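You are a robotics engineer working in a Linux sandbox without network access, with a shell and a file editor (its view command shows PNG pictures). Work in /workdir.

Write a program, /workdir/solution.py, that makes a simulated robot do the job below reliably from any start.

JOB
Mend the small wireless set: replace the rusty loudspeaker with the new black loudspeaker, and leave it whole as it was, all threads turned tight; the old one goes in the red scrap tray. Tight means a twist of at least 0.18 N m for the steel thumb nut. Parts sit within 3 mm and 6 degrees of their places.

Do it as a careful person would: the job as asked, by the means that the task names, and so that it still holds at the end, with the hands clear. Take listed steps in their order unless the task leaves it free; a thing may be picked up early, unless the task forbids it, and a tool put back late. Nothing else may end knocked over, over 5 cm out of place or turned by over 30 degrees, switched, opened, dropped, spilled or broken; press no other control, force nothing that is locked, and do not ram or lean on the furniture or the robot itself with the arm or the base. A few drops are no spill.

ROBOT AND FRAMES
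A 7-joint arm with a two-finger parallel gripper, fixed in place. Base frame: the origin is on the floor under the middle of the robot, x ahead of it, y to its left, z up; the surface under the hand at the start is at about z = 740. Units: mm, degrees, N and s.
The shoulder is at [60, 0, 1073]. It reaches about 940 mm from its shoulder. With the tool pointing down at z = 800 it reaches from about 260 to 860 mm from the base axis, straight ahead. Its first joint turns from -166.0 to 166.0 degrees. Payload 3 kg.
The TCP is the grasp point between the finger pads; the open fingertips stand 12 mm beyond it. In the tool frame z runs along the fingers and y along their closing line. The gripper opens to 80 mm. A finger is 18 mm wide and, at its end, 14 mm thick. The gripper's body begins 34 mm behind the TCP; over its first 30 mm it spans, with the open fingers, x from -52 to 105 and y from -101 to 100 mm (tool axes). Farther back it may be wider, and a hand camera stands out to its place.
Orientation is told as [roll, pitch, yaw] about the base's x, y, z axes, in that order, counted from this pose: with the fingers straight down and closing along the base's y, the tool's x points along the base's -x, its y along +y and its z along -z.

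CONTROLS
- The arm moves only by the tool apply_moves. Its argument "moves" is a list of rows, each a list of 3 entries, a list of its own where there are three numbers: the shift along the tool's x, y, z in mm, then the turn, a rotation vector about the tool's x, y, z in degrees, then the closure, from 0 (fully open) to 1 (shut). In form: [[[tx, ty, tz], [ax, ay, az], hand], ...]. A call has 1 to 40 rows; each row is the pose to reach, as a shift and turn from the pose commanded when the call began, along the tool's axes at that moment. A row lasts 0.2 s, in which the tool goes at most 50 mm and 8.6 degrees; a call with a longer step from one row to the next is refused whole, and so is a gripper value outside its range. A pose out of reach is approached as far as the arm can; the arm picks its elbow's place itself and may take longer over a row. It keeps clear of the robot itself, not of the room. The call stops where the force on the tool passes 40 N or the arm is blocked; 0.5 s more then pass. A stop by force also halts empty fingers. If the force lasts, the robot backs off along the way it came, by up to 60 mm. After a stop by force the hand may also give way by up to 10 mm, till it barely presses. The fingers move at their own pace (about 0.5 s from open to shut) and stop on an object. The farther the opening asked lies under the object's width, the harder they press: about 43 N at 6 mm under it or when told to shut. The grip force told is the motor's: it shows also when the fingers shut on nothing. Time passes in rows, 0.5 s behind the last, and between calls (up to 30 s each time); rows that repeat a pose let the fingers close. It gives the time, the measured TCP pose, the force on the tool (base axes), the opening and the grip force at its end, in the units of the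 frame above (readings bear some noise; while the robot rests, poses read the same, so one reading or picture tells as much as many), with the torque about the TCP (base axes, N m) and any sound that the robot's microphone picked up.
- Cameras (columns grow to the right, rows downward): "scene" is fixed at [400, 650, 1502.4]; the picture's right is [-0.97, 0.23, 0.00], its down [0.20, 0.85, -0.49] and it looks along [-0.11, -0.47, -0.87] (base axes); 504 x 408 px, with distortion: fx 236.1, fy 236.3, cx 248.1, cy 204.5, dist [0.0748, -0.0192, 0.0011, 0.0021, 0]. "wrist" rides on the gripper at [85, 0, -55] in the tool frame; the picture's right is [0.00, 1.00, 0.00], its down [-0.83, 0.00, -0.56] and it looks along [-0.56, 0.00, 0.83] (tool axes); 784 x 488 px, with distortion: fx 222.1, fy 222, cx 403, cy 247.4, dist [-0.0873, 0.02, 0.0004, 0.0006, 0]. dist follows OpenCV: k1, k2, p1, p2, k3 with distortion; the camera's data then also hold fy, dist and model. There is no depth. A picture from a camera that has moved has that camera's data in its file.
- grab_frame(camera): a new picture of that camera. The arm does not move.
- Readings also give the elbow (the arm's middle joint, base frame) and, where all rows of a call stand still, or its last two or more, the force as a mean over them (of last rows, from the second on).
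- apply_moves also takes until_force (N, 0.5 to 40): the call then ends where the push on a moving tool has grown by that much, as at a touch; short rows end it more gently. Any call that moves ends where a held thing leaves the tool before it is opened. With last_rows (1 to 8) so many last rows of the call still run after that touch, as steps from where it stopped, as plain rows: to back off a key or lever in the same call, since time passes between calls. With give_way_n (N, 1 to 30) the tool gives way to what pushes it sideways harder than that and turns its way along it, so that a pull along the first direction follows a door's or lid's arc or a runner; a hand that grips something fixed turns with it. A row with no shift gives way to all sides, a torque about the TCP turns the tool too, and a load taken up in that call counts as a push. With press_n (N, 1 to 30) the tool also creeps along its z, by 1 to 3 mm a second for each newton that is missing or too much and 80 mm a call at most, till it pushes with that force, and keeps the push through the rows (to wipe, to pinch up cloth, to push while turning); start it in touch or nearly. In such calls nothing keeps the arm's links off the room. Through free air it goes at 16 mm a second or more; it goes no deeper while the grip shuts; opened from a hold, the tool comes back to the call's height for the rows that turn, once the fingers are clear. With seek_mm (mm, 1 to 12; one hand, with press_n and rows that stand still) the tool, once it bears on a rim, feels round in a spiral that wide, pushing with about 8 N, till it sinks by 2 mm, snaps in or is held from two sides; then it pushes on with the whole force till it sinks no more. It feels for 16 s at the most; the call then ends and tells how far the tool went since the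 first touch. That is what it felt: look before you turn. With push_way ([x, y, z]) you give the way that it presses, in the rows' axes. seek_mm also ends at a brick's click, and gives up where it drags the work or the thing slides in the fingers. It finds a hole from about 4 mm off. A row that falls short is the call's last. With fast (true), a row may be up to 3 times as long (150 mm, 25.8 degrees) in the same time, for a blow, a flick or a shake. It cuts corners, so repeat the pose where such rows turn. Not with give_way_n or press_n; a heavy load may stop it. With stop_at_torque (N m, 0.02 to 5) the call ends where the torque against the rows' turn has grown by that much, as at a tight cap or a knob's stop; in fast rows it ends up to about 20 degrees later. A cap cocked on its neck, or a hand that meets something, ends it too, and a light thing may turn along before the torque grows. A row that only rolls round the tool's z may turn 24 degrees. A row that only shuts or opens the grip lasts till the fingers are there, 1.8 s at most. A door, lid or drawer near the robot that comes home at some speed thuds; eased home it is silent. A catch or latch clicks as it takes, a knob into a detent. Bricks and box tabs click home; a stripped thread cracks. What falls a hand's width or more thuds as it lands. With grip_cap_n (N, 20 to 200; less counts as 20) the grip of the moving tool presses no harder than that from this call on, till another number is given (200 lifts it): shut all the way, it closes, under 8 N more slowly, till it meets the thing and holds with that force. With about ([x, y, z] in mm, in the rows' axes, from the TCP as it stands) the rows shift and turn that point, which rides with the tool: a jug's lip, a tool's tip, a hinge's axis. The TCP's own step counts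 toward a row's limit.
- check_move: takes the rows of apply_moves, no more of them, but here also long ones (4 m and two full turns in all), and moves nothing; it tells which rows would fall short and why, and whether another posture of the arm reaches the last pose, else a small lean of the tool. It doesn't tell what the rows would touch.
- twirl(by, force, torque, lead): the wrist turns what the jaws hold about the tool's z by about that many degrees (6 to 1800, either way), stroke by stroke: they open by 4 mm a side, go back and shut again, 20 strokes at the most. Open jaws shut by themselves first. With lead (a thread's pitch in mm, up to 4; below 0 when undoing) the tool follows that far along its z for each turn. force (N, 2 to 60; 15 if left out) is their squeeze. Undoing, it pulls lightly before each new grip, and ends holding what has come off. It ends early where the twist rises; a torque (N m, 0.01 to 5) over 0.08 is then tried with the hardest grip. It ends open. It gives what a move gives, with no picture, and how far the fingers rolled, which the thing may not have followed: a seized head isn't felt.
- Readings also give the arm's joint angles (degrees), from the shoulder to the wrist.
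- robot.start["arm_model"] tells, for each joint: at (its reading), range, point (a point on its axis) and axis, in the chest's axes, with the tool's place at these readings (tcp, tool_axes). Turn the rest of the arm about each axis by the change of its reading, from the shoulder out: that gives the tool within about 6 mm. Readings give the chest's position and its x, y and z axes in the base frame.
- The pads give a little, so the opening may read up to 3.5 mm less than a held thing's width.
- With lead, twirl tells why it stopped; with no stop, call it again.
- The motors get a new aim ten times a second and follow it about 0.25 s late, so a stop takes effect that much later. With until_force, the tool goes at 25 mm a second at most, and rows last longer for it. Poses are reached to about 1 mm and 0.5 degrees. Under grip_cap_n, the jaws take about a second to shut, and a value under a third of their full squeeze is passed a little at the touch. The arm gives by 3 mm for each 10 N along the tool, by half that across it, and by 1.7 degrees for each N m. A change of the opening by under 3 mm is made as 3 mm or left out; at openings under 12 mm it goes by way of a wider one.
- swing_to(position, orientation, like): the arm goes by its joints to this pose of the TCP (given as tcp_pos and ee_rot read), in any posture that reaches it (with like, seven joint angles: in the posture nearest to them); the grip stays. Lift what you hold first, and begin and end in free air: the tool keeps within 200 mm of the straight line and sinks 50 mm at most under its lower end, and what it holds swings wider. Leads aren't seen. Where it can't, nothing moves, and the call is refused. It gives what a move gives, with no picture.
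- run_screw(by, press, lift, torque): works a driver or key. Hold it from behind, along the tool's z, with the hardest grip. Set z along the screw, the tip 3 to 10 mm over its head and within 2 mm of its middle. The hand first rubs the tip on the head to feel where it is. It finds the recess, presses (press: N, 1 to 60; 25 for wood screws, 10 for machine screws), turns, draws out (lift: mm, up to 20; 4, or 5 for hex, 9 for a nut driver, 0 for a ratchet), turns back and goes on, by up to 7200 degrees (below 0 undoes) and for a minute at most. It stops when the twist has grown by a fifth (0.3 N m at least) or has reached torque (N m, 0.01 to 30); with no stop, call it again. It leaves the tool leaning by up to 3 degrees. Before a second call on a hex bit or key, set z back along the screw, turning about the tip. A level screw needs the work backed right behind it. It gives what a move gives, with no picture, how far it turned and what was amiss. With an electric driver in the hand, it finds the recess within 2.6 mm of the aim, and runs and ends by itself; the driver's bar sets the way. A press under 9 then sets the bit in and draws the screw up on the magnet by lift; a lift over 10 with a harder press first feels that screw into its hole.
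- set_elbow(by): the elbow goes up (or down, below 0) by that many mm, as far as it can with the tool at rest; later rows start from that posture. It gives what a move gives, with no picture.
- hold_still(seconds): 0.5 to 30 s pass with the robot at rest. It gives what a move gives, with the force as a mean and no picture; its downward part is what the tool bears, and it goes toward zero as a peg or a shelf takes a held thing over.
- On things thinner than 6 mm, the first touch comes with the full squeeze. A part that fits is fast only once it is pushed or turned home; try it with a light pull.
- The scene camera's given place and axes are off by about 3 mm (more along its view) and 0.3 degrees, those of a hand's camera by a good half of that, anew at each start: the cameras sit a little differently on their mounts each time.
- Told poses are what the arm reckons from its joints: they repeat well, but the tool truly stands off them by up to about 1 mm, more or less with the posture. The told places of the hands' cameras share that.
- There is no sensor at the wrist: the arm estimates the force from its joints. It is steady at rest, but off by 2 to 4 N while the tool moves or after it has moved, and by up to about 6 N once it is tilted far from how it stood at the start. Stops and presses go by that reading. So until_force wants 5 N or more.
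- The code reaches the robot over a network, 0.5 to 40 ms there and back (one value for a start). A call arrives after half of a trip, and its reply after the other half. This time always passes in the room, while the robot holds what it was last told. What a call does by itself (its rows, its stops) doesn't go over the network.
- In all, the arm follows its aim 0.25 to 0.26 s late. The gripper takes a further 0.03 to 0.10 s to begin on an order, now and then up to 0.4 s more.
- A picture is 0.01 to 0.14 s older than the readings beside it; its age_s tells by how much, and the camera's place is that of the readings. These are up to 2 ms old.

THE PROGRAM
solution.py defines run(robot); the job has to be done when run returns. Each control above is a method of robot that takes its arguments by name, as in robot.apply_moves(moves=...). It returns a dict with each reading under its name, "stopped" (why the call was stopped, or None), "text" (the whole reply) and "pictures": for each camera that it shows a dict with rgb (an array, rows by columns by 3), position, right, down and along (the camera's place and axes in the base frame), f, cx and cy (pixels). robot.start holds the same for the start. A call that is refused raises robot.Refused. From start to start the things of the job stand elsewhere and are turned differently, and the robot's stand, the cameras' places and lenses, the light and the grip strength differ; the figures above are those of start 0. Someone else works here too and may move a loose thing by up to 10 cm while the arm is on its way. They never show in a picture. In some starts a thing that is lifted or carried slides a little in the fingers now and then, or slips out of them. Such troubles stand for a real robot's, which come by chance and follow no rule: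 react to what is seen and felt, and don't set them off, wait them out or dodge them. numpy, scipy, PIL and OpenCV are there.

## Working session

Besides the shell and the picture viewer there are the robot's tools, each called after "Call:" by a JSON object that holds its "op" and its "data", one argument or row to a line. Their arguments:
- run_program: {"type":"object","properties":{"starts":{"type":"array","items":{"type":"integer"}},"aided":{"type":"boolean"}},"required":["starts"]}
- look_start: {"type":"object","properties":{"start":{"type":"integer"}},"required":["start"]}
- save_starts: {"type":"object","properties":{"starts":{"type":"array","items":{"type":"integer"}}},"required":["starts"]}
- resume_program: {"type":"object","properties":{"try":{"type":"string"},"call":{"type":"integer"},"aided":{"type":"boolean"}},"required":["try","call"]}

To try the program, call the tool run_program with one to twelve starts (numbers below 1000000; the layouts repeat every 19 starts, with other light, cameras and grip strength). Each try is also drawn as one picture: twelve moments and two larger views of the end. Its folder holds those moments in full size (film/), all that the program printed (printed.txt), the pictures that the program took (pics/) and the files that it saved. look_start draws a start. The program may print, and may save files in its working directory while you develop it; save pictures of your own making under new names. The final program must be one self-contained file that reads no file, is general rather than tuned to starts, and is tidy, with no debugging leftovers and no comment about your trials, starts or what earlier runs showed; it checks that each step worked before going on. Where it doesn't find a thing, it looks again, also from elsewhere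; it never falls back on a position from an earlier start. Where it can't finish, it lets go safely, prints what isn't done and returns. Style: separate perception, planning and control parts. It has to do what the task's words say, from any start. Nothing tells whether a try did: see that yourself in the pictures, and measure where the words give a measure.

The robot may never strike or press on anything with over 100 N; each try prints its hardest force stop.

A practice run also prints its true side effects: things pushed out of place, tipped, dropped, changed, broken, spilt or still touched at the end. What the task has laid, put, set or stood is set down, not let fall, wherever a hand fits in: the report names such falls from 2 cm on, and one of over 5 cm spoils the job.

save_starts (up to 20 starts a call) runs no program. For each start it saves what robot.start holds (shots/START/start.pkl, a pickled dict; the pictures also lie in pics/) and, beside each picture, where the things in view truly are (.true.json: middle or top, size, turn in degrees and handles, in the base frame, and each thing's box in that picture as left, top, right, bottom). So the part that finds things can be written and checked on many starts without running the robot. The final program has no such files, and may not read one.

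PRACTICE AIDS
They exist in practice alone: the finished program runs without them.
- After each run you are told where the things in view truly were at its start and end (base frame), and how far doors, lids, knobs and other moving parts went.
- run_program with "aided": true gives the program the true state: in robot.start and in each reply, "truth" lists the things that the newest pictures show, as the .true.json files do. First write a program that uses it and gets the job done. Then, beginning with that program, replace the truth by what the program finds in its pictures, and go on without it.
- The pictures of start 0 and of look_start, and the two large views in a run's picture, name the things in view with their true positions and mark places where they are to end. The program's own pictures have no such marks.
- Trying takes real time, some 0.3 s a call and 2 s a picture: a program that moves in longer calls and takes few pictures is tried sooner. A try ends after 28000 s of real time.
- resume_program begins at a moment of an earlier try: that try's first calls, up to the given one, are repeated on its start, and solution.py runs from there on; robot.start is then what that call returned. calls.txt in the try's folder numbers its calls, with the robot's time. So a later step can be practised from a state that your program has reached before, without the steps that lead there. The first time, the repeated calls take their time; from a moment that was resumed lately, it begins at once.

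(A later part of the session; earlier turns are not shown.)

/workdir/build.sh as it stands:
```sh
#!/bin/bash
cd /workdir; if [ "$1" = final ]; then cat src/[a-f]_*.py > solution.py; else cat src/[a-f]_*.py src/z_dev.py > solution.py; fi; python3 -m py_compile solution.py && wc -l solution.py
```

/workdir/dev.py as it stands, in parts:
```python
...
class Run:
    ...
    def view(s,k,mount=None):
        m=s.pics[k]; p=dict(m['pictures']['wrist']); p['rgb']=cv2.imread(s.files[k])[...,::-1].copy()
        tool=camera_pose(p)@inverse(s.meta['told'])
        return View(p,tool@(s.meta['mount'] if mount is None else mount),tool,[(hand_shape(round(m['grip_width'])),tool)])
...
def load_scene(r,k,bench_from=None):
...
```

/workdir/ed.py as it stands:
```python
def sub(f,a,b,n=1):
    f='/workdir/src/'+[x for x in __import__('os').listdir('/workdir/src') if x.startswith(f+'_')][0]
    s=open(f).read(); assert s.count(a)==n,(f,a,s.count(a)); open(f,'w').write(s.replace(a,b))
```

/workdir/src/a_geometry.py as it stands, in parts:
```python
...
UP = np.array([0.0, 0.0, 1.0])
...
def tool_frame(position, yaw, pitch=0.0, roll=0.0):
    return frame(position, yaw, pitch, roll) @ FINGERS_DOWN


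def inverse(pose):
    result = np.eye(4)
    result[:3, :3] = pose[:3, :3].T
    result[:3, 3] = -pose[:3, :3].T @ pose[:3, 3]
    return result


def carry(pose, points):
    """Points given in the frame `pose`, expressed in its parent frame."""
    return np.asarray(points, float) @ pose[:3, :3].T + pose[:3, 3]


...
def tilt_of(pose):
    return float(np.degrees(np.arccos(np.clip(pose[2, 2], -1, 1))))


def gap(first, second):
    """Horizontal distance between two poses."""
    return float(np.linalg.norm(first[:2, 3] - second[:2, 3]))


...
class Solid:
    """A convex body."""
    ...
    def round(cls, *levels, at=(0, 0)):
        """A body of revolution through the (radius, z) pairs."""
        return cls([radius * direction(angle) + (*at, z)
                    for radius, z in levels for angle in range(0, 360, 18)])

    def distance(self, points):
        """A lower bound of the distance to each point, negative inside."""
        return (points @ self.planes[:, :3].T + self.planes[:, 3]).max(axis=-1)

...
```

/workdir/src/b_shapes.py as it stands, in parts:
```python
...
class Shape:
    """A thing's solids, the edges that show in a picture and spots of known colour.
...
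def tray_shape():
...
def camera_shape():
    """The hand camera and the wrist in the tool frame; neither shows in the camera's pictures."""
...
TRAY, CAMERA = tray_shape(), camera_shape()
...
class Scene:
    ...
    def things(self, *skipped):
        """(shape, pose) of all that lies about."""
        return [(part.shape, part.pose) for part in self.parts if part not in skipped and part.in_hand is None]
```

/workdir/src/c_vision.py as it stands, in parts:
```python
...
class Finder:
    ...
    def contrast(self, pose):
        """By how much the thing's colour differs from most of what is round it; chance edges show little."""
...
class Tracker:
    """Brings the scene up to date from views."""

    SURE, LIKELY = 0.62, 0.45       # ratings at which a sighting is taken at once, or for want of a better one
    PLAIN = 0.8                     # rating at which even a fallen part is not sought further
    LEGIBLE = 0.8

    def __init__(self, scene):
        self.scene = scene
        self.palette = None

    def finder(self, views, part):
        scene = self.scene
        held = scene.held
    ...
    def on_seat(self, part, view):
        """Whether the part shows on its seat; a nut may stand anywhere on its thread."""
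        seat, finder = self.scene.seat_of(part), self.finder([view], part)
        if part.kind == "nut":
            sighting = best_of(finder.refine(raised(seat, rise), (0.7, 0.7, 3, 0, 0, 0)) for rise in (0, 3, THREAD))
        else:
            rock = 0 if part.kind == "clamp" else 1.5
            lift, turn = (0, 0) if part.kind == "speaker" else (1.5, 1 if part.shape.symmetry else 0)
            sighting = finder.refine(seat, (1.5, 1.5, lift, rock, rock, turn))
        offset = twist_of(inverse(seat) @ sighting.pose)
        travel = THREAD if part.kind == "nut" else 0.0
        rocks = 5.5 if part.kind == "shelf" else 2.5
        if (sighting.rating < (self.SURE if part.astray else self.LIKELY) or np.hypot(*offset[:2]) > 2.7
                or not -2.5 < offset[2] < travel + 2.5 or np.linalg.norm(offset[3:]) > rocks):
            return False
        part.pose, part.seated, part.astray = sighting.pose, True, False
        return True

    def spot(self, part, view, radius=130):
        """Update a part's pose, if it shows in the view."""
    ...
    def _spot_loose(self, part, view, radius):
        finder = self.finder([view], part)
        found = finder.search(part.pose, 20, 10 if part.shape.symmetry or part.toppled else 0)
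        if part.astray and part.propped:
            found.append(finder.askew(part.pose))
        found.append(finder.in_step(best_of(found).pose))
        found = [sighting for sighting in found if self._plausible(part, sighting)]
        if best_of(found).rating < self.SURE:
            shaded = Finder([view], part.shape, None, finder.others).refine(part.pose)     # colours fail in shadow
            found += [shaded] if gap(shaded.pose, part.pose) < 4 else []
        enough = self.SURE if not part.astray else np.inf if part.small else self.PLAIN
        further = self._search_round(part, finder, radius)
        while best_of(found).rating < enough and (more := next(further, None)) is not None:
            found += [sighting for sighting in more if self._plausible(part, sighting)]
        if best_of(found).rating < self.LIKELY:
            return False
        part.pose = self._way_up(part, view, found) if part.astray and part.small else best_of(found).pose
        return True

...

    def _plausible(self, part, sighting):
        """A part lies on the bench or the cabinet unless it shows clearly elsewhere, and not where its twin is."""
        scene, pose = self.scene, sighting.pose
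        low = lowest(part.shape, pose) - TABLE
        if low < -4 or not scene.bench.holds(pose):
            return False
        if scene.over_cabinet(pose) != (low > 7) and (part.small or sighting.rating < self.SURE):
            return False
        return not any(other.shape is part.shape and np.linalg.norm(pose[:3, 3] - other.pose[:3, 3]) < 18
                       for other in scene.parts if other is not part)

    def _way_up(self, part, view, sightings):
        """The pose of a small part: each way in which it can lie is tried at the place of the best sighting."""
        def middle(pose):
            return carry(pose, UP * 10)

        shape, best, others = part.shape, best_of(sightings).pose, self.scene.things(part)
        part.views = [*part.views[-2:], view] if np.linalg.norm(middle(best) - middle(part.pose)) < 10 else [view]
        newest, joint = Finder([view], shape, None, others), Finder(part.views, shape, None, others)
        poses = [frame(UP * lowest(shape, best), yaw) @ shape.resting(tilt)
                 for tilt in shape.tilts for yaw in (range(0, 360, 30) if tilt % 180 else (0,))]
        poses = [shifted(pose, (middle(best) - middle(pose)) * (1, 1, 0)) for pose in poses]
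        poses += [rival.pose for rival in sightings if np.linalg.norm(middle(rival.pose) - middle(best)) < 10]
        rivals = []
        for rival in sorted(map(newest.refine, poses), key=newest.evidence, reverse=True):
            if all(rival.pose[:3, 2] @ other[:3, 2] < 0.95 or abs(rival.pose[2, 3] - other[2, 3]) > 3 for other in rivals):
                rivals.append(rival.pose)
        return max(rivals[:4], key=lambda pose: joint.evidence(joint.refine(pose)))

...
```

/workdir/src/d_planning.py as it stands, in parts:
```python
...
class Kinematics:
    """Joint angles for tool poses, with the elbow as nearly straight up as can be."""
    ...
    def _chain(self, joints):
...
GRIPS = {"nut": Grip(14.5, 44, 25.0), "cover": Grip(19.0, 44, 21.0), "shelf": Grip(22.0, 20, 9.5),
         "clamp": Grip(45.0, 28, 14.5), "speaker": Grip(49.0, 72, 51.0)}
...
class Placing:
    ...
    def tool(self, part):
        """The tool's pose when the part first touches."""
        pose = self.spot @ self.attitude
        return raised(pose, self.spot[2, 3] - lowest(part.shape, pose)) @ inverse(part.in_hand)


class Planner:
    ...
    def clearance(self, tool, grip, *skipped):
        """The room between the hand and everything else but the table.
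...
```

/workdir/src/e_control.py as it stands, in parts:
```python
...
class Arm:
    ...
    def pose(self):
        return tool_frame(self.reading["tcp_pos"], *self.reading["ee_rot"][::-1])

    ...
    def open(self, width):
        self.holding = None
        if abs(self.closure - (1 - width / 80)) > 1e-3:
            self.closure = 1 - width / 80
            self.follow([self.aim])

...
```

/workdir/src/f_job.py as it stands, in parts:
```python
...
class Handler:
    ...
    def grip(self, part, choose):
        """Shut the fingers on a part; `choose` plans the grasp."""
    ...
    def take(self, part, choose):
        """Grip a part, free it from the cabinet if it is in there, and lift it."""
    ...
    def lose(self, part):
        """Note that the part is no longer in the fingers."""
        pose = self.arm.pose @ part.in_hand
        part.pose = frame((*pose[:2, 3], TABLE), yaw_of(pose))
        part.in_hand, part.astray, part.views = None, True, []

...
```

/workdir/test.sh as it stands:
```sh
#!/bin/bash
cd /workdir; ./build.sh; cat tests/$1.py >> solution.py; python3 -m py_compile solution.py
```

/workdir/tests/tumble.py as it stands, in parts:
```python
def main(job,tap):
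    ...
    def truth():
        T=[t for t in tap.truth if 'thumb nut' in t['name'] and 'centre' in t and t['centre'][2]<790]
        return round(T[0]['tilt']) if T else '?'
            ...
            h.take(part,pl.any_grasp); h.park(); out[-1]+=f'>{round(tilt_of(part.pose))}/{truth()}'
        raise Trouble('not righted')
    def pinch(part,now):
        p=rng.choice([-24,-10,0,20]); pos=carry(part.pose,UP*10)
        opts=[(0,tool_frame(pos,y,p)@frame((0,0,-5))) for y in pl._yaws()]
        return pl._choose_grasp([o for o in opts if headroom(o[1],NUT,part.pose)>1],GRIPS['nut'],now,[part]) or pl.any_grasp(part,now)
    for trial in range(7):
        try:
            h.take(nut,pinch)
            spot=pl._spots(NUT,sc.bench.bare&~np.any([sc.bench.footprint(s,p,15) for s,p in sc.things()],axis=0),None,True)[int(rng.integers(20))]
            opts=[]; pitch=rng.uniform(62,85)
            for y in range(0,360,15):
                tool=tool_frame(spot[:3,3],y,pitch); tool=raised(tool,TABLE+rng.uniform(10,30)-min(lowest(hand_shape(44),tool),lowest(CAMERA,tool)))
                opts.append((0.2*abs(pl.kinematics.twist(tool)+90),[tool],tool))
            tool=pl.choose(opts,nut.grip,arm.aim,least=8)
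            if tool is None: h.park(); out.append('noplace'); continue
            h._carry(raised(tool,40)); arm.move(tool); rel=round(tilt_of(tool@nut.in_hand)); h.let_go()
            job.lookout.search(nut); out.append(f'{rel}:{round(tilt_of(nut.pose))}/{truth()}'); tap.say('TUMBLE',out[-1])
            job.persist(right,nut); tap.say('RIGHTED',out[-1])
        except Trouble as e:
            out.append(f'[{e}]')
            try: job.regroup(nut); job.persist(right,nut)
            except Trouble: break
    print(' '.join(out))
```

View /workdir/v/a.png

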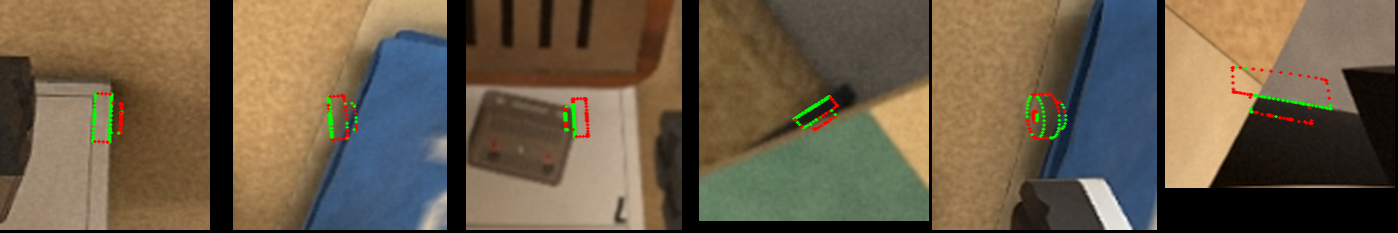

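```bash
cd /workdir; python3 - <<'E'
from ed import sub
sub('c','''        found = [sighting for sighting in found if self._plausible(part, sighting)]
''','''        found = [sighting for sighting in found if self._plausible(part, sighting, finder)]
''')
sub('c','''            found += [sighting for sighting in more if self._plausible(part, sighting)]
''','''            found += [sighting for sighting in more if self._plausible(part, sighting, finder)]
''')
sub('c','''    def _plausible(self, part, sighting):
''','''    def _plausible(self, part, sighting, finder):
''')
sub('c','''            return False
        return not any(other.shape is part.shape''','''            return False
        if part.small and not self._stands_out(part, sighting, finder):
            return False
        return not any(other.shape is part.shape''')
sub('c','''    def _way_up(self, part, view, sightings):
''','''    def _stands_out(self, part, sighting, finder):
        """A few chance edges look like a small part, so away from its known place it has to show beyond doubt."""
        elsewhere = gap(sighting.pose, part.pose) > 25
        if not (elsewhere or part.astray):
            return True
        corners = carry(sighting.pose, part.shape.corners)
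        return (sighting.rating > (self.DISTINCT if elsewhere else 0) and finder.contrast(sighting.pose) > 0.14
                and all(shape.distance(carry(inverse(pose), corners)).min() > -4 for shape, pose in finder.others))

    def _way_up(self, part, view, sightings):
''')
sub('c','''    PLAIN = 0.8                     # rating at which even a fallen part is not sought further
''','''    DISTINCT = 0.7                  # rating that a small part needs where it is not expected
    PLAIN = 0.8                     # rating at which even a fallen part is not sought further
''')
E
grep -n -B7 "# !TROUBLE the arm was stopped" runs/045_start110/calls.log | cut -c1-230 | head -30; cat src/a_geometry.py | sed -n 60,157p
```

```text
306-190 apply 6 {'until_force': 9} t537.4 [165.9, 581.5, 765.1] [0.2, 0.1, 123.2] F[-1.9, -2.9, 0.7] T[0.14, -0.16, -0.02] w44.0 J[78, 37, 2, 116, -2, 27, -42] 
307-191 apply 6 {'until_force': 9} t539.2 [166.0, 581.1, 755.1] [-0.3, -0.3, 123.2] F[-0.5, -0.9, -0.1] T[-0.12, 0.02, -0.03] w44.0 J[78, 38, 2, 116, -2, 26, -42] 
308-192 apply 1 {'grip_cap_n': 200} t540.1 [166.0, 580.9, 755.0] [-0.3, -0.3, 122.8] F[-0.7, -0.5, 0.2] T[-0.17, 0.01, -0.04] w24.5 J[78, 38, 2, 116, -2, 25, -42] 
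309-193 apply 2 {} t541.1 [166.8, 580.8, 780.0] [-0.3, -0.2, 122.8] F[-1.0, 0.0, -0.5] T[-0.15, -0.14, 0.04] w24.5 J[78, 35, 2, 117, -2, 28, -42] 
310-194 grab_ 0 {} t541.1 [166.8, 580.8, 780.0] [-0.3, -0.2, 122.8] F[-1.0, 0.0, -0.5] T[-0.15, -0.14, 0.04] w24.5 J[78, 35, 2, 117, -2, 28, -42] 
311-   #  held thumb nut 0.82/1 [ 0.53  0.62 15.18] d [-0.1 -0.9 -0.2 -0.2 -0.1 -0. ] w 24.5 err[-0.1  1.3  0.5] dyaw0.0 tilt0.3/0
312-195 apply 29 {} t547.5 [598.9, 27.2, 861.1] [2.2, 83.5, 62.1] F[0.5, -2.0, 0.4] T[-0.17, 0.02, -0.23] w24.5 J[44, 63, -33, 81, -25, 106, -44] stopped in row 29: the arm was blocked; the commanded pose is now the measured one
313:   # !TROUBLE the arm was stopped on its way [598.9, 27.2, 861.1]
--
337-211 apply 6 {'until_force': 9} t572.6 [162.1, 511.4, 755.2] [0.3, -10.0, 137.9] F[0.8, 0.6, 0.0] T[-0.09, -0.02, 0.06] w44.5 J[71, 31, 8, 132, 22, 13, -82] 
338-212 apply 1 {'grip_cap_n': 200} t574.1 [162.2, 511.4, 755.2] [0.3, -10.0, 137.9] F[0.9, 0.5, 0.1] T[-0.09, -0.02, 0.05] w24.5 J[71, 31, 8, 132, 22, 13, -82] 
339-213 apply 2 {} t575.0 [162.7, 510.7, 780.1] [0.3, -10.0, 137.9] F[0.2, -2.0, 0.6] T[0.1, 0.07, -0.02] w24.5 J[72, 27, 7, 134, 21, 16, -80] 
340-214 grab_ 0 {} t575.0 [162.7, 510.7, 780.1] [0.3, -10.0, 137.9] F[0.2, -2.0, 0.6] T[0.1, 0.07, -0.02] w24.5 J[72, 27, 7, 134, 21, 16, -80] 
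341-   #  held thumb nut 0.92/1 [ 2.27  0.52 15.2 ] d [-0.2 -0.7 -0.2 -0.1 -0.1 -0. ] w 24.5 err[-0.4  0.9  0.8] dyaw0.0 tilt0.2/0
342-215 apply 27 {} t581.1 [691.1, 119.8, 831.9] [0.5, 63.7, 75.6] F[0.1, -2.0, -1.4] T[-0.21, 0.09, -0.41] w24.5 J[45, 68, -34, 65, -18, 93, -51] 
343-216 apply 4 {} t582.3 [690.9, 121.1, 803.9] [0.5, 63.6, 75.6] F[1.2, -0.5, -0.1] T[-0.13, -0.02, -0.26] w24.5 J[44, 72, -32, 62, -18, 93, -50] stopped in row 4: the arm was blocked; the commanded pose is now the measured one
344:   # !TROUBLE the arm was stopped on its way [690.9, 121.1, 803.9]
--
368-232 apply 6 {'until_force': 9} t609.8 [161.4, 512.1, 754.4] [0.0, -0.1, 138.0] F[-0.6, -0.5, -1.4] T[-0.09, -0.21, 0.08] w43.5 J[76, 31, 2, 130, -4, 18, -56] 
369-233 apply 1 {'grip_cap_n': 200} t610.8 [161.4, 512.0, 754.4] [0.0, -0.1, 138.0] F[-0.5, -0.5, -1.2] T[-0.08, -0.18, 0.07] w24.5 J[76, 31, 2, 130, -4, 18, -56] 
370-234 apply 2 {} t611.7 [161.7, 511.6, 779.1] [0.0, -0.1, 138.0] F[-0.2, -0.1, -1.2] T[-0.14, 0.07, -0.11] w24.5 J[77, 28, 2, 132, -2, 21, -58] 
371-235 grab_ 0 {} t611.7 [161.7, 511.6, 779.1] [0.0, -0.1, 138.0] F[-0.2, -0.1, -1.2] T[-0.14, 0.07, -0.11] w24.5 J[77, 28, 2, 132, -2, 21, -58] 
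372-   #  held thumb nut 0.89/1 [ 0.22  0.59 14.4 ] d [-0.4 -0.5 -0.  -0.4 -0.2 -0. ] w 24.5 err[-0.3  1.2  0.5] dyaw0.0 tilt0.4/0
373-236 apply 27 {} t617.8 [610.2, 70.6, 841.0] [0.6, 75.1, 60.6] F[0.6, -0.9, 0.7] T[-0.26, -0.11, -0.22] w24.5 J[44, 64, -31, 76, -20, 105, -42] 
374-237 apply 4 {} t618.9 [611.1, 70.1, 826.0] [0.4, 75.1, 60.4] F[-1.6, -2.7, 0.2] T[-0.17, -0.1, -0.2] w24.5 J[43, 65, -30, 74, -19, 104, -41] stopped in row 3: the arm was blocked; the commanded pose is now the measured one
375:   # !TROUBLE the arm was stopped on its way [611.1, 70.1, 826.0]
def motion(twist):
    """The pose reached by a shift and a rotation vector."""
    pose = np.eye(4)
    pose[:3, :3] = Rotation.from_rotvec(twist[3:], degrees=True).as_matrix()
    pose[:3, 3] = twist[:3]
    return pose


def moved(pose, twist, pivot):
    """The pose after a motion told in the frame `pivot`."""
    return pivot @ motion(twist) @ inverse(pivot) @ pose


def turned(pose, angle):
    """The pose turned about the vertical through its origin."""
    return moved(pose, (0, 0, 0, 0, 0, angle), frame(pose[:3, 3]))


def leaning(tool, angle):
    """The tool pose with its pitch raised by the angle."""
    return tool @ motion((0, 0, 0, 0, angle, 0))


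def twist_of(pose):
    return np.r_[pose[:3, 3], Rotation.from_matrix(pose[:3, :3]).as_rotvec(degrees=True)]


def wrap(angle, period=360.0):
    return (angle + period / 2) % period - period / 2


def heading(vector):
    return float(np.degrees(np.arctan2(vector[1], vector[0])))


def direction(angle):
    return np.array([np.cos(np.radians(angle)), np.sin(np.radians(angle)), 0.0])


def yaw_of(pose):
    return heading(pose[:3, 0])


def tool_angles(pose):
    """Yaw, pitch and roll of a tool pose."""
    return Rotation.from_matrix((pose @ FINGERS_DOWN)[:3, :3]).as_euler("xyz", degrees=True)[::-1]


def tilt_of(pose):
    return float(np.degrees(np.arccos(np.clip(pose[2, 2], -1, 1))))


def gap(first, second):
    """Horizontal distance between two poses."""
    return float(np.linalg.norm(first[:2, 3] - second[:2, 3]))


def ramp(value, zero, one):
    return np.clip((value - zero) / (one - zero), 0, 1)


def unit(vectors):
    return vectors / np.maximum(np.linalg.norm(vectors, axis=-1, keepdims=True), 1e-9)


class Solid:
    """A convex body."""

    def __init__(self, points):
        points = np.asarray(points, float)
        hull = ConvexHull(points)
        self.corners = points[hull.vertices]
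        self.planes = np.unique(hull.equations.round(4), axis=0)

    @classmethod
    def box(cls, xs, ys, zs):
        return cls([(x, y, z) for x in xs for y in ys for z in zs])

    @classmethod
    def round(cls, *levels, at=(0, 0)):
        """A body of revolution through the (radius, z) pairs."""
        return cls([radius * direction(angle) + (*at, z)
                    for radius, z in levels for angle in range(0, 360, 18)])

    def distance(self, points):
        """A lower bound of the distance to each point, negative inside."""
        return (points @ self.planes[:, :3].T + self.planes[:, 3]).max(axis=-1)

    def hides(self, eye, points, grow):
        """Whether the body, grown by `grow`, stands between the eye and each point."""
        near = self.planes[:, :3] @ eye + self.planes[:, 3] - grow
        far = points @ self.planes[:, :3].T + self.planes[:, 3] - grow
        cut = near / np.where(near == far, 1e-9, near - far)
        enter = np.where((near > 0) & (far <= 0), cut, 0).max(axis=1)
        leave = np.where((near <= 0) & (far > 0), cut, 1).min(axis=1)
        return (enter < leave) & ~((near > 0) & (far > 0)).any(axis=1)
```

```bash
cd /workdir; python3 - <<'E'
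from dev import *
r=Run(45,110); K=Kinematics(r.meta['start']); print(K.limits.tolist())
for J in ([44, 63, -33, 81, -25, 106, -44],[44, 72, -32, 62, -18, 93, -50],[43, 65, -30, 74, -19, 104, -41]):
    t,p,P,A=K._chain(np.array(J,float)); print(p.round(),P[3:].round().tolist())
E
ls runs/045_start110/film; for s in 106 107 110 111 112 113; do grep -o "J\[[^]]*\]" runs/045_start$s/calls.log | awk -F, '{print $6}' | sort -n | tail -1; done
```

```text
[[-164.0, 164.0], [-99.0, 99.0], [-164.0, 164.0], [6.0, 174.0], [-164.0, 164.0], [-33.0, 179.0], [-209.0, 119.0]]
[597.  24. 858.] [[316.0, 185.0, 1155.0], [646.0, 226.0, 945.0], [646.0, 226.0, 945.0], [648.0, 110.0, 870.0]]
[687. 127. 798.] [[322.0, 192.0, 1104.0], [662.0, 300.0, 940.0], [662.0, 300.0, 940.0], [709.0, 214.0, 842.0]]
[613.  74. 828.] [[320.0, 186.0, 1142.0], [653.0, 260.0, 948.0], [653.0, 260.0, 948.0], [661.0, 158.0, 855.0]]
00_0s.png
01_27s.png
02_56s.png
03_90s.png
04_115s.png
05_147s.png
06_206s.png
07_266s.png
08_358s.png
09_531s.png
10_669s.png
11_803s.png
 99
 114
 124
 94
 116
 101
```

View /workdir/runs/045_start110/film.png

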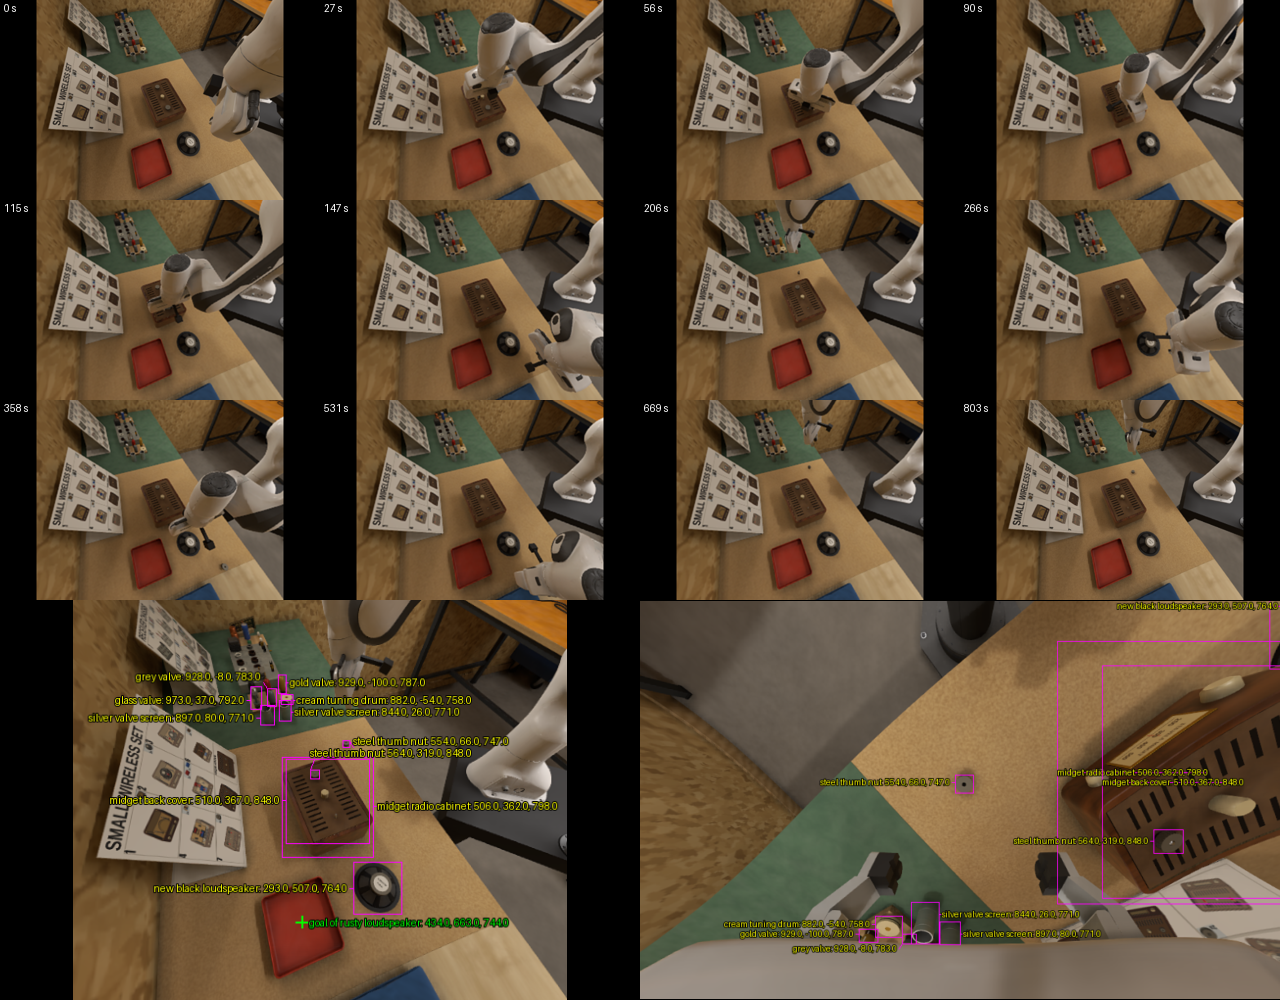

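```bash
cd /workdir; python3 - <<'E'
from ed import sub
sub('b','''CABINET, CLOSED_CABINET = cabinet_shape''','''def wrist_shape():
    """The room in the tool frame that the arm's wrist joints may take, whichever way the elbow stands."""
    shape = Shape("wrist")
    shape.solids.append(Solid.round((110, -140), (155, -180), (155, -270)))
    return shape


CABINET, CLOSED_CABINET = cabinet_shape''')
sub('b','''TRAY, CAMERA = tray_shape(), camera_shape()''','''TRAY, CAMERA, WRIST = tray_shape(), camera_shape(), wrist_shape()''')
sub('d','''        def room(points):
            points = carry(inverse(tool), points)
            points = points[(np.abs(points[:, :2]).max(axis=1) < 140) & (np.abs(points[:, 2] + 130) < 175)]
            return min(shape.distance(points).min(initial=30.0) for shape in (grip.hand, CAMERA))

        rooms = [room(carry(pose, shape.cloud)) for shape, pose in self.scene.things(*skipped)
                 if gap(pose, tool) < shape.extent + 150 + 250 * np.hypot(*tool[:2, 2])]
''','''        lean = np.hypot(*tool[:2, 2])
        bodies = (grip.hand, CAMERA, WRIST) if lean > 0.6 else (grip.hand, CAMERA)

        def room(points):
            points = carry(inverse(tool), points)
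            points = points[(np.abs(points[:, :2]).max(axis=1) < 175) & (np.abs(points[:, 2] + 130) < 175)]
            return min(body.distance(points).min(initial=30.0) for body in bodies)

        rooms = [room(carry(pose, shape.cloud)) for shape, pose in self.scene.things(*skipped)
                 if gap(pose, tool) < shape.extent + 150 + 250 * lean]
''')
E
python3 - <<'E'
from dev import *
r=Run(45,110); sc,t,pl=load_scene(r,50); n=[p for p in sc.parts if p.kind=='nut'][0]
for p,o in (([598.9, 27.2, 861.1],[2.2, 83.5, 62.1]),([690.9, 121.1, 803.9],[0.5, 63.6, 75.6]),([611.1, 70.1, 826.0],[0.4, 75.1, 60.4])):
    print(round(pl.clearance(tool_frame(p,*o[::-1]),GRIPS['nut'],n),1))
for n_,st,ks in ((45,106,(57,)),(45,113,(60,)),(45,110,(30,))):
    r=Run(n_,st)
    for k in ks:
        sc,t,pl=load_scene(r,k); n=[p for p in sc.parts if p.kind=='nut'][0]; t0=time.time()
        print(st,k,t.spot(n,r.view(k),168),n.pose[:3,3].round(),round(tilt_of(n.pose)),[(x['centre'],x['tilt']) for x in r.truth(k,'thumb nut')][:1],round(time.time()-t0))
E
python3 - <<'E'
s=open('/workdir/tests/tumble.py').read()
s=s.replace("""            out.append(f'[{e}]')
""","""            out.append(f'[{e}]')
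            if isinstance(e,Dropped) and sc.held: h.lose(nut)
""").replace("rng.uniform(62,85)","rng.uniform(70,88)").replace("rng.choice([-24,-10,0,20])","rng.choice([-24,-24,-12,0])").replace("""h.take(nut,pinch)
""","""h.take(nut,pinch)
            if not (sc.held): continue
""").replace("pos=carry(part.pose,UP*10)","pos=carry(part.pose,UP*10); y0=0")
open('/workdir/tests/tumble.py','w').write(s)
E
./test.sh tumble
```

```text
-24.4
-45.9
-40.7
106 57 True [329. 384. 753.] 90 [([323.0, 388.0, 753.0], 90)] 9
113 60 True [442. 274. 753.] 90 [([435.0, 279.0, 753.0], 90)] 16
110 30 True [117. 531. 740.] 0 [([117.0, 531.0, 747.0], 0)] 9
2362 solution.py
```

Call:
{"op": "run_program", "data": {
  "starts": [106,110,113,114,115,116,117,118,119,120],
  "aided": true
}}

```text
start 106: the program ran to its end; ended at 646 s after 276 calls; force stops 0; side effects: none; picture: runs/046_start106/film.png
truly, at the start (base frame, mm): midget radio cabinet middle [711.0, 159.0, 798.0], turned -3.0 degrees; new black loudspeaker middle [521.0, 340.0, 764.0], turned 77.0 degrees; midget back cover middle [712.0, 166.0, 848.0], turned -3.0 degrees; steel thumb nut middle [640.0, 170.0, 848.0], turned -3.0 degrees; steel thumb nut middle [784.0, 162.0, 848.0], turned -3.0 degrees; red scrap tray top [611.0, 557.0, 744.0], turned 135.0 degrees
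truly, at the end (base frame, mm): midget radio cabinet middle [710.0, 159.0, 798.0], turned -3.0 degrees; new black loudspeaker middle [521.0, 340.0, 764.0], turned 77.0 degrees; midget back cover middle [710.0, 166.0, 848.0], turned -3.0 degrees; steel thumb nut middle [356.0, 375.0, 747.0], turned 76.0 degrees; steel thumb nut middle [782.0, 162.0, 848.0], turned -3.0 degrees; red scrap tray top [611.0, 557.0, 744.0], turned 135.0 degrees; red scrap tray middle [611.0, 557.0, 754.0], turned -45.0 degrees; folded blue t-shirt middle [379.0, 744.0, 769.0], turned -44.0 degrees; folded blue t-shirt middle [382.0, 751.0, 749.0], turned -46.0 degrees
73:0/0 73:0/0 83:180/180>90/90>0/0 74:0/0 75:0/0 76:0/0 70:0/0
[276 t646 p64] !END cpu 275

start 110: the program ran to its end; ended at 1137 s after 477 calls; force stops 0; side effects: none; picture: runs/046_start110/film.png
truly, at the start (base frame, mm): midget radio cabinet middle [506.0, 361.0, 798.0], turned -42.0 degrees; new black loudspeaker middle [293.0, 507.0, 764.0], turned 162.0 degrees; midget back cover middle [511.0, 366.0, 848.0], turned -42.0 degrees; steel thumb nut middle [458.0, 414.0, 848.0], turned -42.0 degrees; steel thumb nut middle [565.0, 318.0, 848.0], turned -42.0 degrees; red scrap tray top [434.0, 663.0, 744.0], turned 135.0 degrees; red scrap tray middle [434.0, 663.0, 754.0], turned -45.0 degrees
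truly, at the end (base frame, mm): midget radio cabinet middle [505.0, 361.0, 798.0], turned -42.0 degrees; new black loudspeaker middle [293.0, 507.0, 764.0], turned 162.0 degrees; midget back cover middle [510.0, 367.0, 848.0], turned -42.0 degrees; steel thumb nut middle [126.0, 515.0, 747.0], turned 47.0 degrees; steel thumb nut middle [564.0, 319.0, 848.0], turned -42.0 degrees; red scrap tray top [434.0, 663.0, 744.0], turned 135.0 degrees; folded blue t-shirt middle [215.0, 844.0, 769.0], turned -44.0 degrees; folded blue t-shirt middle [205.0, 860.0, 749.0], turned -47.0 degrees; red scrap tray middle [434.0, 663.0, 754.0], turned -45.0 degrees
74:0/0 76:0/0 79:0/0 87:180/180>90/90>0/0 87:180/?>90/90>0/0 83:180/180>90/90>0/0 95:180/?>0/0
[477 t1137 p127] !END cpu 512

start 113: the program ran to its end; ended at 970 s after 360 calls; force stops 0; side effects: none; picture: runs/046_start113/film.png
truly, at the start (base frame, mm): midget radio cabinet middle [706.0, 237.0, 798.0], turned -13.0 degrees; new black loudspeaker middle [383.0, 463.0, 764.0], turned -152.0 degrees; midget back cover middle [707.0, 244.0, 848.0], turned -13.0 degrees; steel thumb nut middle [637.0, 260.0, 848.0], turned -13.0 degrees; steel thumb nut middle [777.0, 227.0, 848.0], turned -13.0 degrees; red scrap tray top [505.0, 663.0, 744.0], turned 135.0 degrees
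truly, at the end (base frame, mm): midget radio cabinet middle [706.0, 237.0, 798.0], turned -13.0 degrees; new black loudspeaker middle [383.0, 463.0, 764.0], turned -152.0 degrees; midget back cover middle [708.0, 244.0, 848.0], turned -13.0 degrees; steel thumb nut middle [453.0, 264.0, 747.0], turned 106.0 degrees; steel thumb nut middle [778.0, 227.0, 848.0], turned -13.0 degrees; red scrap tray top [505.0, 663.0, 744.0], turned 135.0 degrees; red scrap tray middle [505.0, 663.0, 754.0], turned -45.0 degrees; radio leaflet middle [849.0, 478.0, 873.0], turned -45.0 degrees
71:0/0 92:90/90>0/0 77:90/90>0/0 76:90/90>0/0 75:0/0 86:180/?>90/90>0/0 85:180/180>0/0
[360 t970 p90] !END cpu 484

start 114: the program ran to its end; ended at 931 s after 363 calls; force stops 0; side effects: none; picture: runs/046_start114/film.png
truly, at the start (base frame, mm): midget radio cabinet middle [706.0, 221.0, 798.0], turned -103.0 degrees; new black loudspeaker middle [451.0, 429.0, 764.0], turned -24.0 degrees; midget back cover middle [713.0, 219.0, 848.0], turned -103.0 degrees; steel thumb nut middle [729.0, 289.0, 848.0], turned -103.0 degrees; steel thumb nut middle [698.0, 149.0, 848.0], turned -103.0 degrees; red scrap tray top [576.0, 593.0, 744.0], turned 135.0 degrees
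truly, at the end (base frame, mm): midget radio cabinet middle [702.0, 219.0, 798.0], turned -104.0 degrees; new black loudspeaker middle [451.0, 429.0, 764.0], turned -24.0 degrees; midget back cover middle [709.0, 218.0, 848.0], turned -104.0 degrees; steel thumb nut middle [727.0, 287.0, 848.0], turned -104.0 degrees; steel thumb nut middle [480.0, 214.0, 747.0], turned 2.0 degrees; red scrap tray top [576.0, 593.0, 744.0], turned 135.0 degrees; red scrap tray middle [576.0, 593.0, 754.0], turned -45.0 degrees
78:0/0 78:0/0 82:180/?>0/0 73:0/0 85:180/180>90/90>0/0 74:0/0 [the part has left the fingers]>0/0
[363 t931 p98] !END cpu 480

start 115: the program ran to its end; ended at 1165 s after 458 calls; force stops 0; side effects: none; picture: runs/046_start115/film.png
truly, at the start (base frame, mm): midget radio cabinet middle [604.0, 246.0, 798.0], turned -93.0 degrees; new black loudspeaker middle [407.0, 449.0, 764.0], turned -86.0 degrees; midget back cover middle [612.0, 245.0, 848.0], turned -93.0 degrees; steel thumb nut middle [616.0, 317.0, 848.0], turned -93.0 degrees; steel thumb nut middle [607.0, 173.0, 848.0], turned -93.0 degrees; red scrap tray top [576.0, 593.0, 744.0], turned 135.0 degrees
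truly, at the end (base frame, mm): midget radio cabinet middle [602.0, 244.0, 798.0], turned -95.0 degrees; new black loudspeaker middle [407.0, 449.0, 764.0], turned -86.0 degrees; midget back cover middle [609.0, 244.0, 848.0], turned -95.0 degrees; steel thumb nut middle [615.0, 315.0, 848.0], turned -95.0 degrees; steel thumb nut middle [403.0, 263.0, 747.0], turned 84.0 degrees; red scrap tray top [576.0, 593.0, 744.0], turned 135.0 degrees; red scrap tray middle [576.0, 593.0, 754.0], turned -45.0 degrees
79:50/47>0/0 83:180/180>0/0 84:180/180>90/76>0/0 80:0/0 83:180/?>90/90>0/0 88:180/180>0/0 84:180/180>0/0
[458 t1164 p126] !END cpu 582

start 116: the program ran to its end; ended at 1312 s after 502 calls; force stops 0; side effects: none; picture: runs/046_start116/film.png
truly, at the start (base frame, mm): midget radio cabinet middle [648.0, 245.0, 798.0], turned -81.0 degrees; new black loudspeaker middle [414.0, 383.0, 764.0], turned -72.0 degrees; midget back cover middle [655.0, 246.0, 848.0], turned -81.0 degrees; steel thumb nut middle [645.0, 318.0, 848.0], turned -81.0 degrees; steel thumb nut middle [666.0, 175.0, 848.0], turned -81.0 degrees; red scrap tray top [540.0, 557.0, 744.0], turned 135.0 degrees
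truly, at the end (base frame, mm): midget radio cabinet middle [649.0, 246.0, 798.0], turned -82.0 degrees; new black loudspeaker middle [414.0, 383.0, 764.0], turned -72.0 degrees; midget back cover middle [656.0, 247.0, 848.0], turned -82.0 degrees; steel thumb nut middle [459.0, 218.0, 747.0], turned -27.0 degrees; steel thumb nut middle [666.0, 176.0, 848.0], turned -82.0 degrees; red scrap tray top [540.0, 557.0, 744.0], turned 135.0 degrees; red scrap tray middle [540.0, 557.0, 754.0], turned -45.0 degrees
86:180/?>90/90>50/53>0/0 84:180/180>90/90>0/0 71:0/0 94:180/?>90/90>0/0 93:0/0 85:180/180>0/0 76:90/90>0/0
[502 t1312 p139] !END cpu 660

start 117: the program ran to its end; ended at 967 s after 389 calls; force stops 0; side effects: none; picture: runs/046_start117/film.png
truly, at the start (base frame, mm): midget radio cabinet middle [607.0, 414.0, 798.0], turned -52.0 degrees; new black loudspeaker middle [331.0, 467.0, 764.0], turned 104.0 degrees; midget back cover middle [613.0, 419.0, 848.0], turned -52.0 degrees; steel thumb nut middle [568.0, 475.0, 848.0], turned -52.0 degrees; steel thumb nut middle [658.0, 363.0, 848.0], turned -52.0 degrees; red scrap tray top [505.0, 663.0, 744.0], turned 135.0 degrees
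truly, at the end (base frame, mm): midget radio cabinet middle [604.0, 414.0, 798.0], turned -50.0 degrees; new black loudspeaker middle [331.0, 467.0, 764.0], turned 104.0 degrees; midget back cover middle [610.0, 418.0, 848.0], turned -50.0 degrees; steel thumb nut middle [660.0, 133.0, 747.0], turned -52.0 degrees; steel thumb nut middle [656.0, 363.0, 848.0], turned -50.0 degrees; red scrap tray top [505.0, 663.0, 744.0], turned 135.0 degrees; silver valve screen middle [914.0, 26.0, 771.0], turned -45.0 degrees; silver valve screen middle [968.0, 80.0, 771.0], turned -45.0 degrees; cream tuning drum middle [953.0, -54.0, 758.0], turned -45.0 degrees; grey valve middle [998.0, -8.0, 783.0], turned -35.0 degrees; glass valve middle [1044.0, 37.0, 792.0], turned -60.0 degrees
82:180/?>0/0 84:180/180>0/0 87:180/180>0/0 79:180/180>90/90>0/0 75:0/0 90:90/90>0/0 81:0/0
[389 t967 p105] !END cpu 481

start 118: the program ran to its end; ended at 874 s after 362 calls; force stops 0; side effects: none; picture: runs/046_start118/film.png
truly, at the start (base frame, mm): midget radio cabinet middle [679.0, 211.0, 798.0], turned -30.0 degrees; new black loudspeaker middle [447.0, 363.0, 764.0], turned 21.0 degrees; midget back cover middle [683.0, 217.0, 848.0], turned -30.0 degrees; steel thumb nut middle [620.0, 253.0, 848.0], turned -30.0 degrees; steel thumb nut middle [745.0, 181.0, 848.0], turned -30.0 degrees; red scrap tray top [540.0, 557.0, 744.0], turned 135.0 degrees
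truly, at the end (base frame, mm): midget radio cabinet middle [676.0, 209.0, 798.0], turned -28.0 degrees; new black loudspeaker middle [447.0, 363.0, 764.0], turned 21.0 degrees; midget back cover middle [679.0, 216.0, 848.0], turned -28.0 degrees; steel thumb nut middle [733.0, -81.0, 747.0], turned -86.0 degrees; steel thumb nut middle [743.0, 182.0, 848.0], turned -28.0 degrees; red scrap tray top [540.0, 557.0, 744.0], turned 135.0 degrees; silver valve screen middle [950.0, -80.0, 771.0], turned -45.0 degrees; cream tuning drum middle [989.0, -160.0, 758.0], turned -45.0 degrees; silver valve screen middle [1003.0, -26.0, 771.0], turned -45.0 degrees; grey valve middle [1034.0, -115.0, 783.0], turned -35.0 degrees; gold valve middle [1035.0, -206.0, 787.0], turned -80.0 degrees; glass valve middle [1079.0, -69.0, 792.0], turned -60.0 degrees; valve stand middle [1057.0, -138.0, 748.0], turned -45.0 degrees; red valve middle [1080.0, -161.0, 787.0], turned -20.0 degrees; black valve middle [1126.0, -116.0, 789.0], turned -5.0 degrees
76:90/90>0/0 74:0/0 76:0/0 75:50/47>0/0 97:50/47>0/0 96:180/180>0/0 89:0/0
[362 t874 p91] !END cpu 399

start 119: the program ran to its end; ended at 1040 s after 439 calls; force stops 0; side effects: none; picture: runs/046_start119/film.png
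truly, at the start (base frame, mm): midget radio cabinet middle [761.0, 230.0, 798.0], turned -69.0 degrees; new black loudspeaker middle [520.0, 330.0, 764.0], turned 130.0 degrees; midget back cover middle [768.0, 233.0, 848.0], turned -69.0 degrees; steel thumb nut middle [742.0, 300.0, 848.0], turned -69.0 degrees; steel thumb nut middle [794.0, 166.0, 848.0], turned -69.0 degrees; red scrap tray top [605.0, 527.0, 744.0], turned -119.0 degrees
truly, at the end (base frame, mm): midget radio cabinet middle [760.0, 230.0, 798.0], turned -68.0 degrees; new black loudspeaker middle [520.0, 330.0, 764.0], turned 130.0 degrees; midget back cover middle [766.0, 233.0, 848.0], turned -68.0 degrees; steel thumb nut middle [576.0, 136.0, 747.0], turned -23.0 degrees; steel thumb nut middle [793.0, 166.0, 848.0], turned -68.0 degrees; red scrap tray top [605.0, 527.0, 744.0], turned -119.0 degrees; red scrap tray middle [605.0, 527.0, 754.0], turned 61.0 degrees
72:0/0 71:50/47>0/0 [the part has left the fingers] 81:0/0 84:180/180>0/0 85:180/?>90/90>0/0 79:180/?>0/0
[439 t1040 p124] !END cpu 505

start 120: the program ran to its end; ended at 1067 s after 387 calls; force stops 1, the hardest at 40 N; side effects: none; picture: runs/046_start120/film.png
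truly, at the start (base frame, mm): midget radio cabinet middle [767.0, 210.0, 798.0], turned -68.0 degrees; new black loudspeaker middle [491.0, 286.0, 764.0], turned -113.0 degrees; midget back cover middle [773.0, 213.0, 848.0], turned -68.0 degrees; steel thumb nut middle [746.0, 280.0, 848.0], turned -68.0 degrees; steel thumb nut middle [800.0, 146.0, 848.0], turned -68.0 degrees; red scrap tray top [540.0, 557.0, 744.0], turned 135.0 degrees
truly, at the end (base frame, mm): midget radio cabinet middle [767.0, 211.0, 798.0], turned -68.0 degrees; new black loudspeaker middle [491.0, 286.0, 764.0], turned -113.0 degrees; midget back cover middle [774.0, 213.0, 848.0], turned -68.0 degrees; steel thumb nut middle [530.0, 81.0, 747.0], turned 136.0 degrees; steel thumb nut middle [800.0, 146.0, 848.0], turned -68.0 degrees; red scrap tray top [540.0, 557.0, 744.0], turned 135.0 degrees
95:180/180>0/0 78:90/90>0/0 75:0/0 81:0/0 82:180/180>0/0 85:180/180>0/0 83:180/180>0/0
[387 t1067 p108] !END cpu 588
```

```bash
cd /workdir; grep -h "\] !" runs/046_start*/steps.log | sed 's/^\[[^]]*\] //' | awk '{print $1,$2,$3,$4,$5}' | sed 's/ *\[.*//; s/cpu.*//' | sort | uniq -c | sort -rn | head; grep -n -B6 -A4 "force on\|passed 40\|40 N" runs/046_start120/calls.log | cut -c1-250 | head -30
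```

```text
    209 !reach again thumb nut
     10 !END 
      9 !TROUBLE the thumb nut could
      3 !TROUBLE the part has left
      1 !slid thumb nut 0.88/12
116-   #  held thumb nut 0.88/1 [ 0.76 -0.1  14.8 ] d [ 0.6  0.5 -0.3  0.2 -0.3  0. ] w 24.9 err[ 1.1 -0.2  0.8] dyaw0.0 tilt0.3/0
117-   # PARK 
118-89 apply 15 {} t140.0 [568.8, 59.9, 798.7] [-0.4, -0.3, 156.1] F[0.6, -1.1, 1.5] T[0.33, -0.14, 0.05] w24.9 J[-14, 25, 19, 134, -19, 24, -136] 
119-90 grab_ 0 {} t140.0 [568.8, 59.9, 798.7] [-0.4, -0.3, 156.1] F[0.6, -1.1, 1.5] T[0.33, -0.14, 0.05] w24.9 J[-14, 25, 19, 134, -19, 24, -136] 
120-   #  held thumb nut 0.84/1 [ 0.63 -0.2  14.99] d [-0.2  0.  -0.2  0.1 -0.1  0. ] w 24.9 err[ 0.6 -0.9  0.1] dyaw0.0 tilt0.3/1
121-91 apply 10 {'until_force': 8} t142.6 [569.4, 60.0, 761.3] [-0.4, -0.3, 156.1] F[0.8, -0.5, -0.9] T[0.18, 0.0, 0.14] w24.9 J[-12, 31, 15, 132, -22, 20, -134] 
122:92 apply 10 {'until_force': 5} t144.5 [569.5, 59.7, 755.2] [-0.4, -0.3, 156.1] F[0.9, 0.3, 0.7] T[0.02, 0.02, -0.02] w25.2 J[-12, 32, 15, 131, -23, 19, -134] stopped in row 8: the force on the tool passed its limit at 40 N (the readings are from 
123-   #  lower True [570.  60. 740.] tilt 0 dz 0.2
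124-93 apply 1 {} t145.4 [569.5, 59.7, 755.2] [-0.4, -0.3, 156.1] F[0.9, -0.6, 0.1] T[0.13, -0.18, -0.06] w44.1 J[-12, 32, 15, 131, -23, 19, -134] 
125-94 apply 5 {} t147.0 [569.6, 59.7, 834.9] [-0.4, -0.3, 156.1] F[0.7, -0.3, 1.0] T[0.23, 0.08, -0.08] w44.1 J[-18, 20, 23, 134, -15, 28, -139] 
126-95 grab_ 0 {} t147.0 [569.6, 59.7, 834.9] [-0.4, -0.3, 156.1] F[0.7, -0.3, 1.0] T[0.23, 0.08, -0.08] w44.1 J[-18, 20, 23, 134, -15, 28, -139] 
--
199-   #  held thumb nut 0.89/1 [ 1.88 -0.21  3.5 ] d [ 0.1 -0.3 -0.  -0.2  0.  -0. ] w 24.6 err[0.6 0.7 0.5] dyaw0.0 tilt179.9/180
200-   # PARK 
201-142 apply 36 {} t296.9 [529.8, 96.3, 804.0] [0.4, -29.9, 93.2] F[-0.4, -0.6, 0.0] T[0.19, -0.15, -0.03] w24.6 J[-15, 22, 21, 137, 48, 30, -132] 
202-143 grab_ 0 {} t296.9 [529.8, 96.3, 804.0] [0.4, -29.9, 93.2] F[-0.4, -0.6, 0.0] T[0.19, -0.15, -0.03] w24.6 J[-15, 22, 21, 137, 48, 30, -132] 
203-   #  held thumb nut 0.87/1 [ 1.73 -0.19  3.6 ] d [-0.  -0.   0.2 -0.2  0.1  0. ] w 24.6 err[-0.1 -0.6 -0.4] dyaw0.0 tilt98.6/98
204-144 apply 10 {'until_force': 8} t299.5 [530.3, 96.3, 766.3] [0.2, -30.3, 93.4] F[0.8, -1.5, -0.1] T[0.13, -0.18, 0.12] w24.6 J[-16, 29, 22, 135, 50, 26, -136] 
205:145 apply 10 {'until_force': 5} t301.6 [530.1, 96.3, 759.1] [0.2, -30.3, 93.4] F[1.0, -1.3, 0.3] T[0.17, 0.13, 0.05] w24.6 J[-16, 30, 22, 134, 50, 26, -137] stopped in row 8: the force on the tool changed by as much as was asked; the commanded po
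206-   #  lower True [530. 100. 740.] tilt 98 dz 0.2
207-146 apply 1 {} t302.5 [530.1, 96.3, 759.1] [0.2, -30.3, 93.4] F[0.9, -0.8, -0.1] T[0.16, 0.1, 0.05] w43.5 J[-16, 30, 22, 134, 50, 26, -137] 
208-147 apply 5 {} t304.1 [530.3, 96.6, 838.6] [0.2, -30.3, 93.4] F[1.5, -1.7, -0.1] T[0.28, -0.02, -0.16] w43.5 J[-16, 17, 22, 138, 46, 34, -129] 
209-148 grab_ 0 {} t304.1 [530.3, 96.6, 838.6] [0.2, -30.3, 93.4] F[1.5, -1.7, -0.1] T[0.28, -0.02, -0.16] w43.5 J[-16, 17, 22, 138, 46, 34, -129] 
--
253-   #  held thumb nut 0.89/1 [ 5.14 -0.4  14.82] d [ 0.  -0.1  1.3  0.  -0.2 -0. ] w 25.2 err[ 0.8 -0.5  1.2] dyaw0.0 tilt89.8/90
254-   # PARK 
255-179 apply 24 {} t408.0 [531.4, 94.4, 802.6] [2.2, -26.0, 99.9] F[0.9, -0.9, -0.1] T[0.35, -0.1, -0.02] w25.2 J[-10, 23, 16, 135, 38, 34, -129] 
256-180 grab_ 0 {} t408.0 [531.4, 94.4, 802.6] [2.2, -26.0, 99.9] F[0.9, -0.9, -0.1] T[0.35, -0.1, -0.02] w25.2 J[-10, 23, 16, 135, 38, 34, -129] 
257-   #  held thumb nut 0.75/12 [ 5.27 -0.28 14.73] d [-0.2  0.1 -0.  -0.   0.2 -0. ] w 25.2 err[ 0.9 -0.7  0. ] dyaw0.0 tilt16.1/16
258-181 apply 10 {'until_force': 8} t410.8 [531.3, 94.4, 764.6] [2.2, -26.1, 99.9] F[1.2, -0.6, 0.1] T[0.07, 0.05, 0.02] w25.2 J[-10, 29, 16, 133, 39, 29, -131] 
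```

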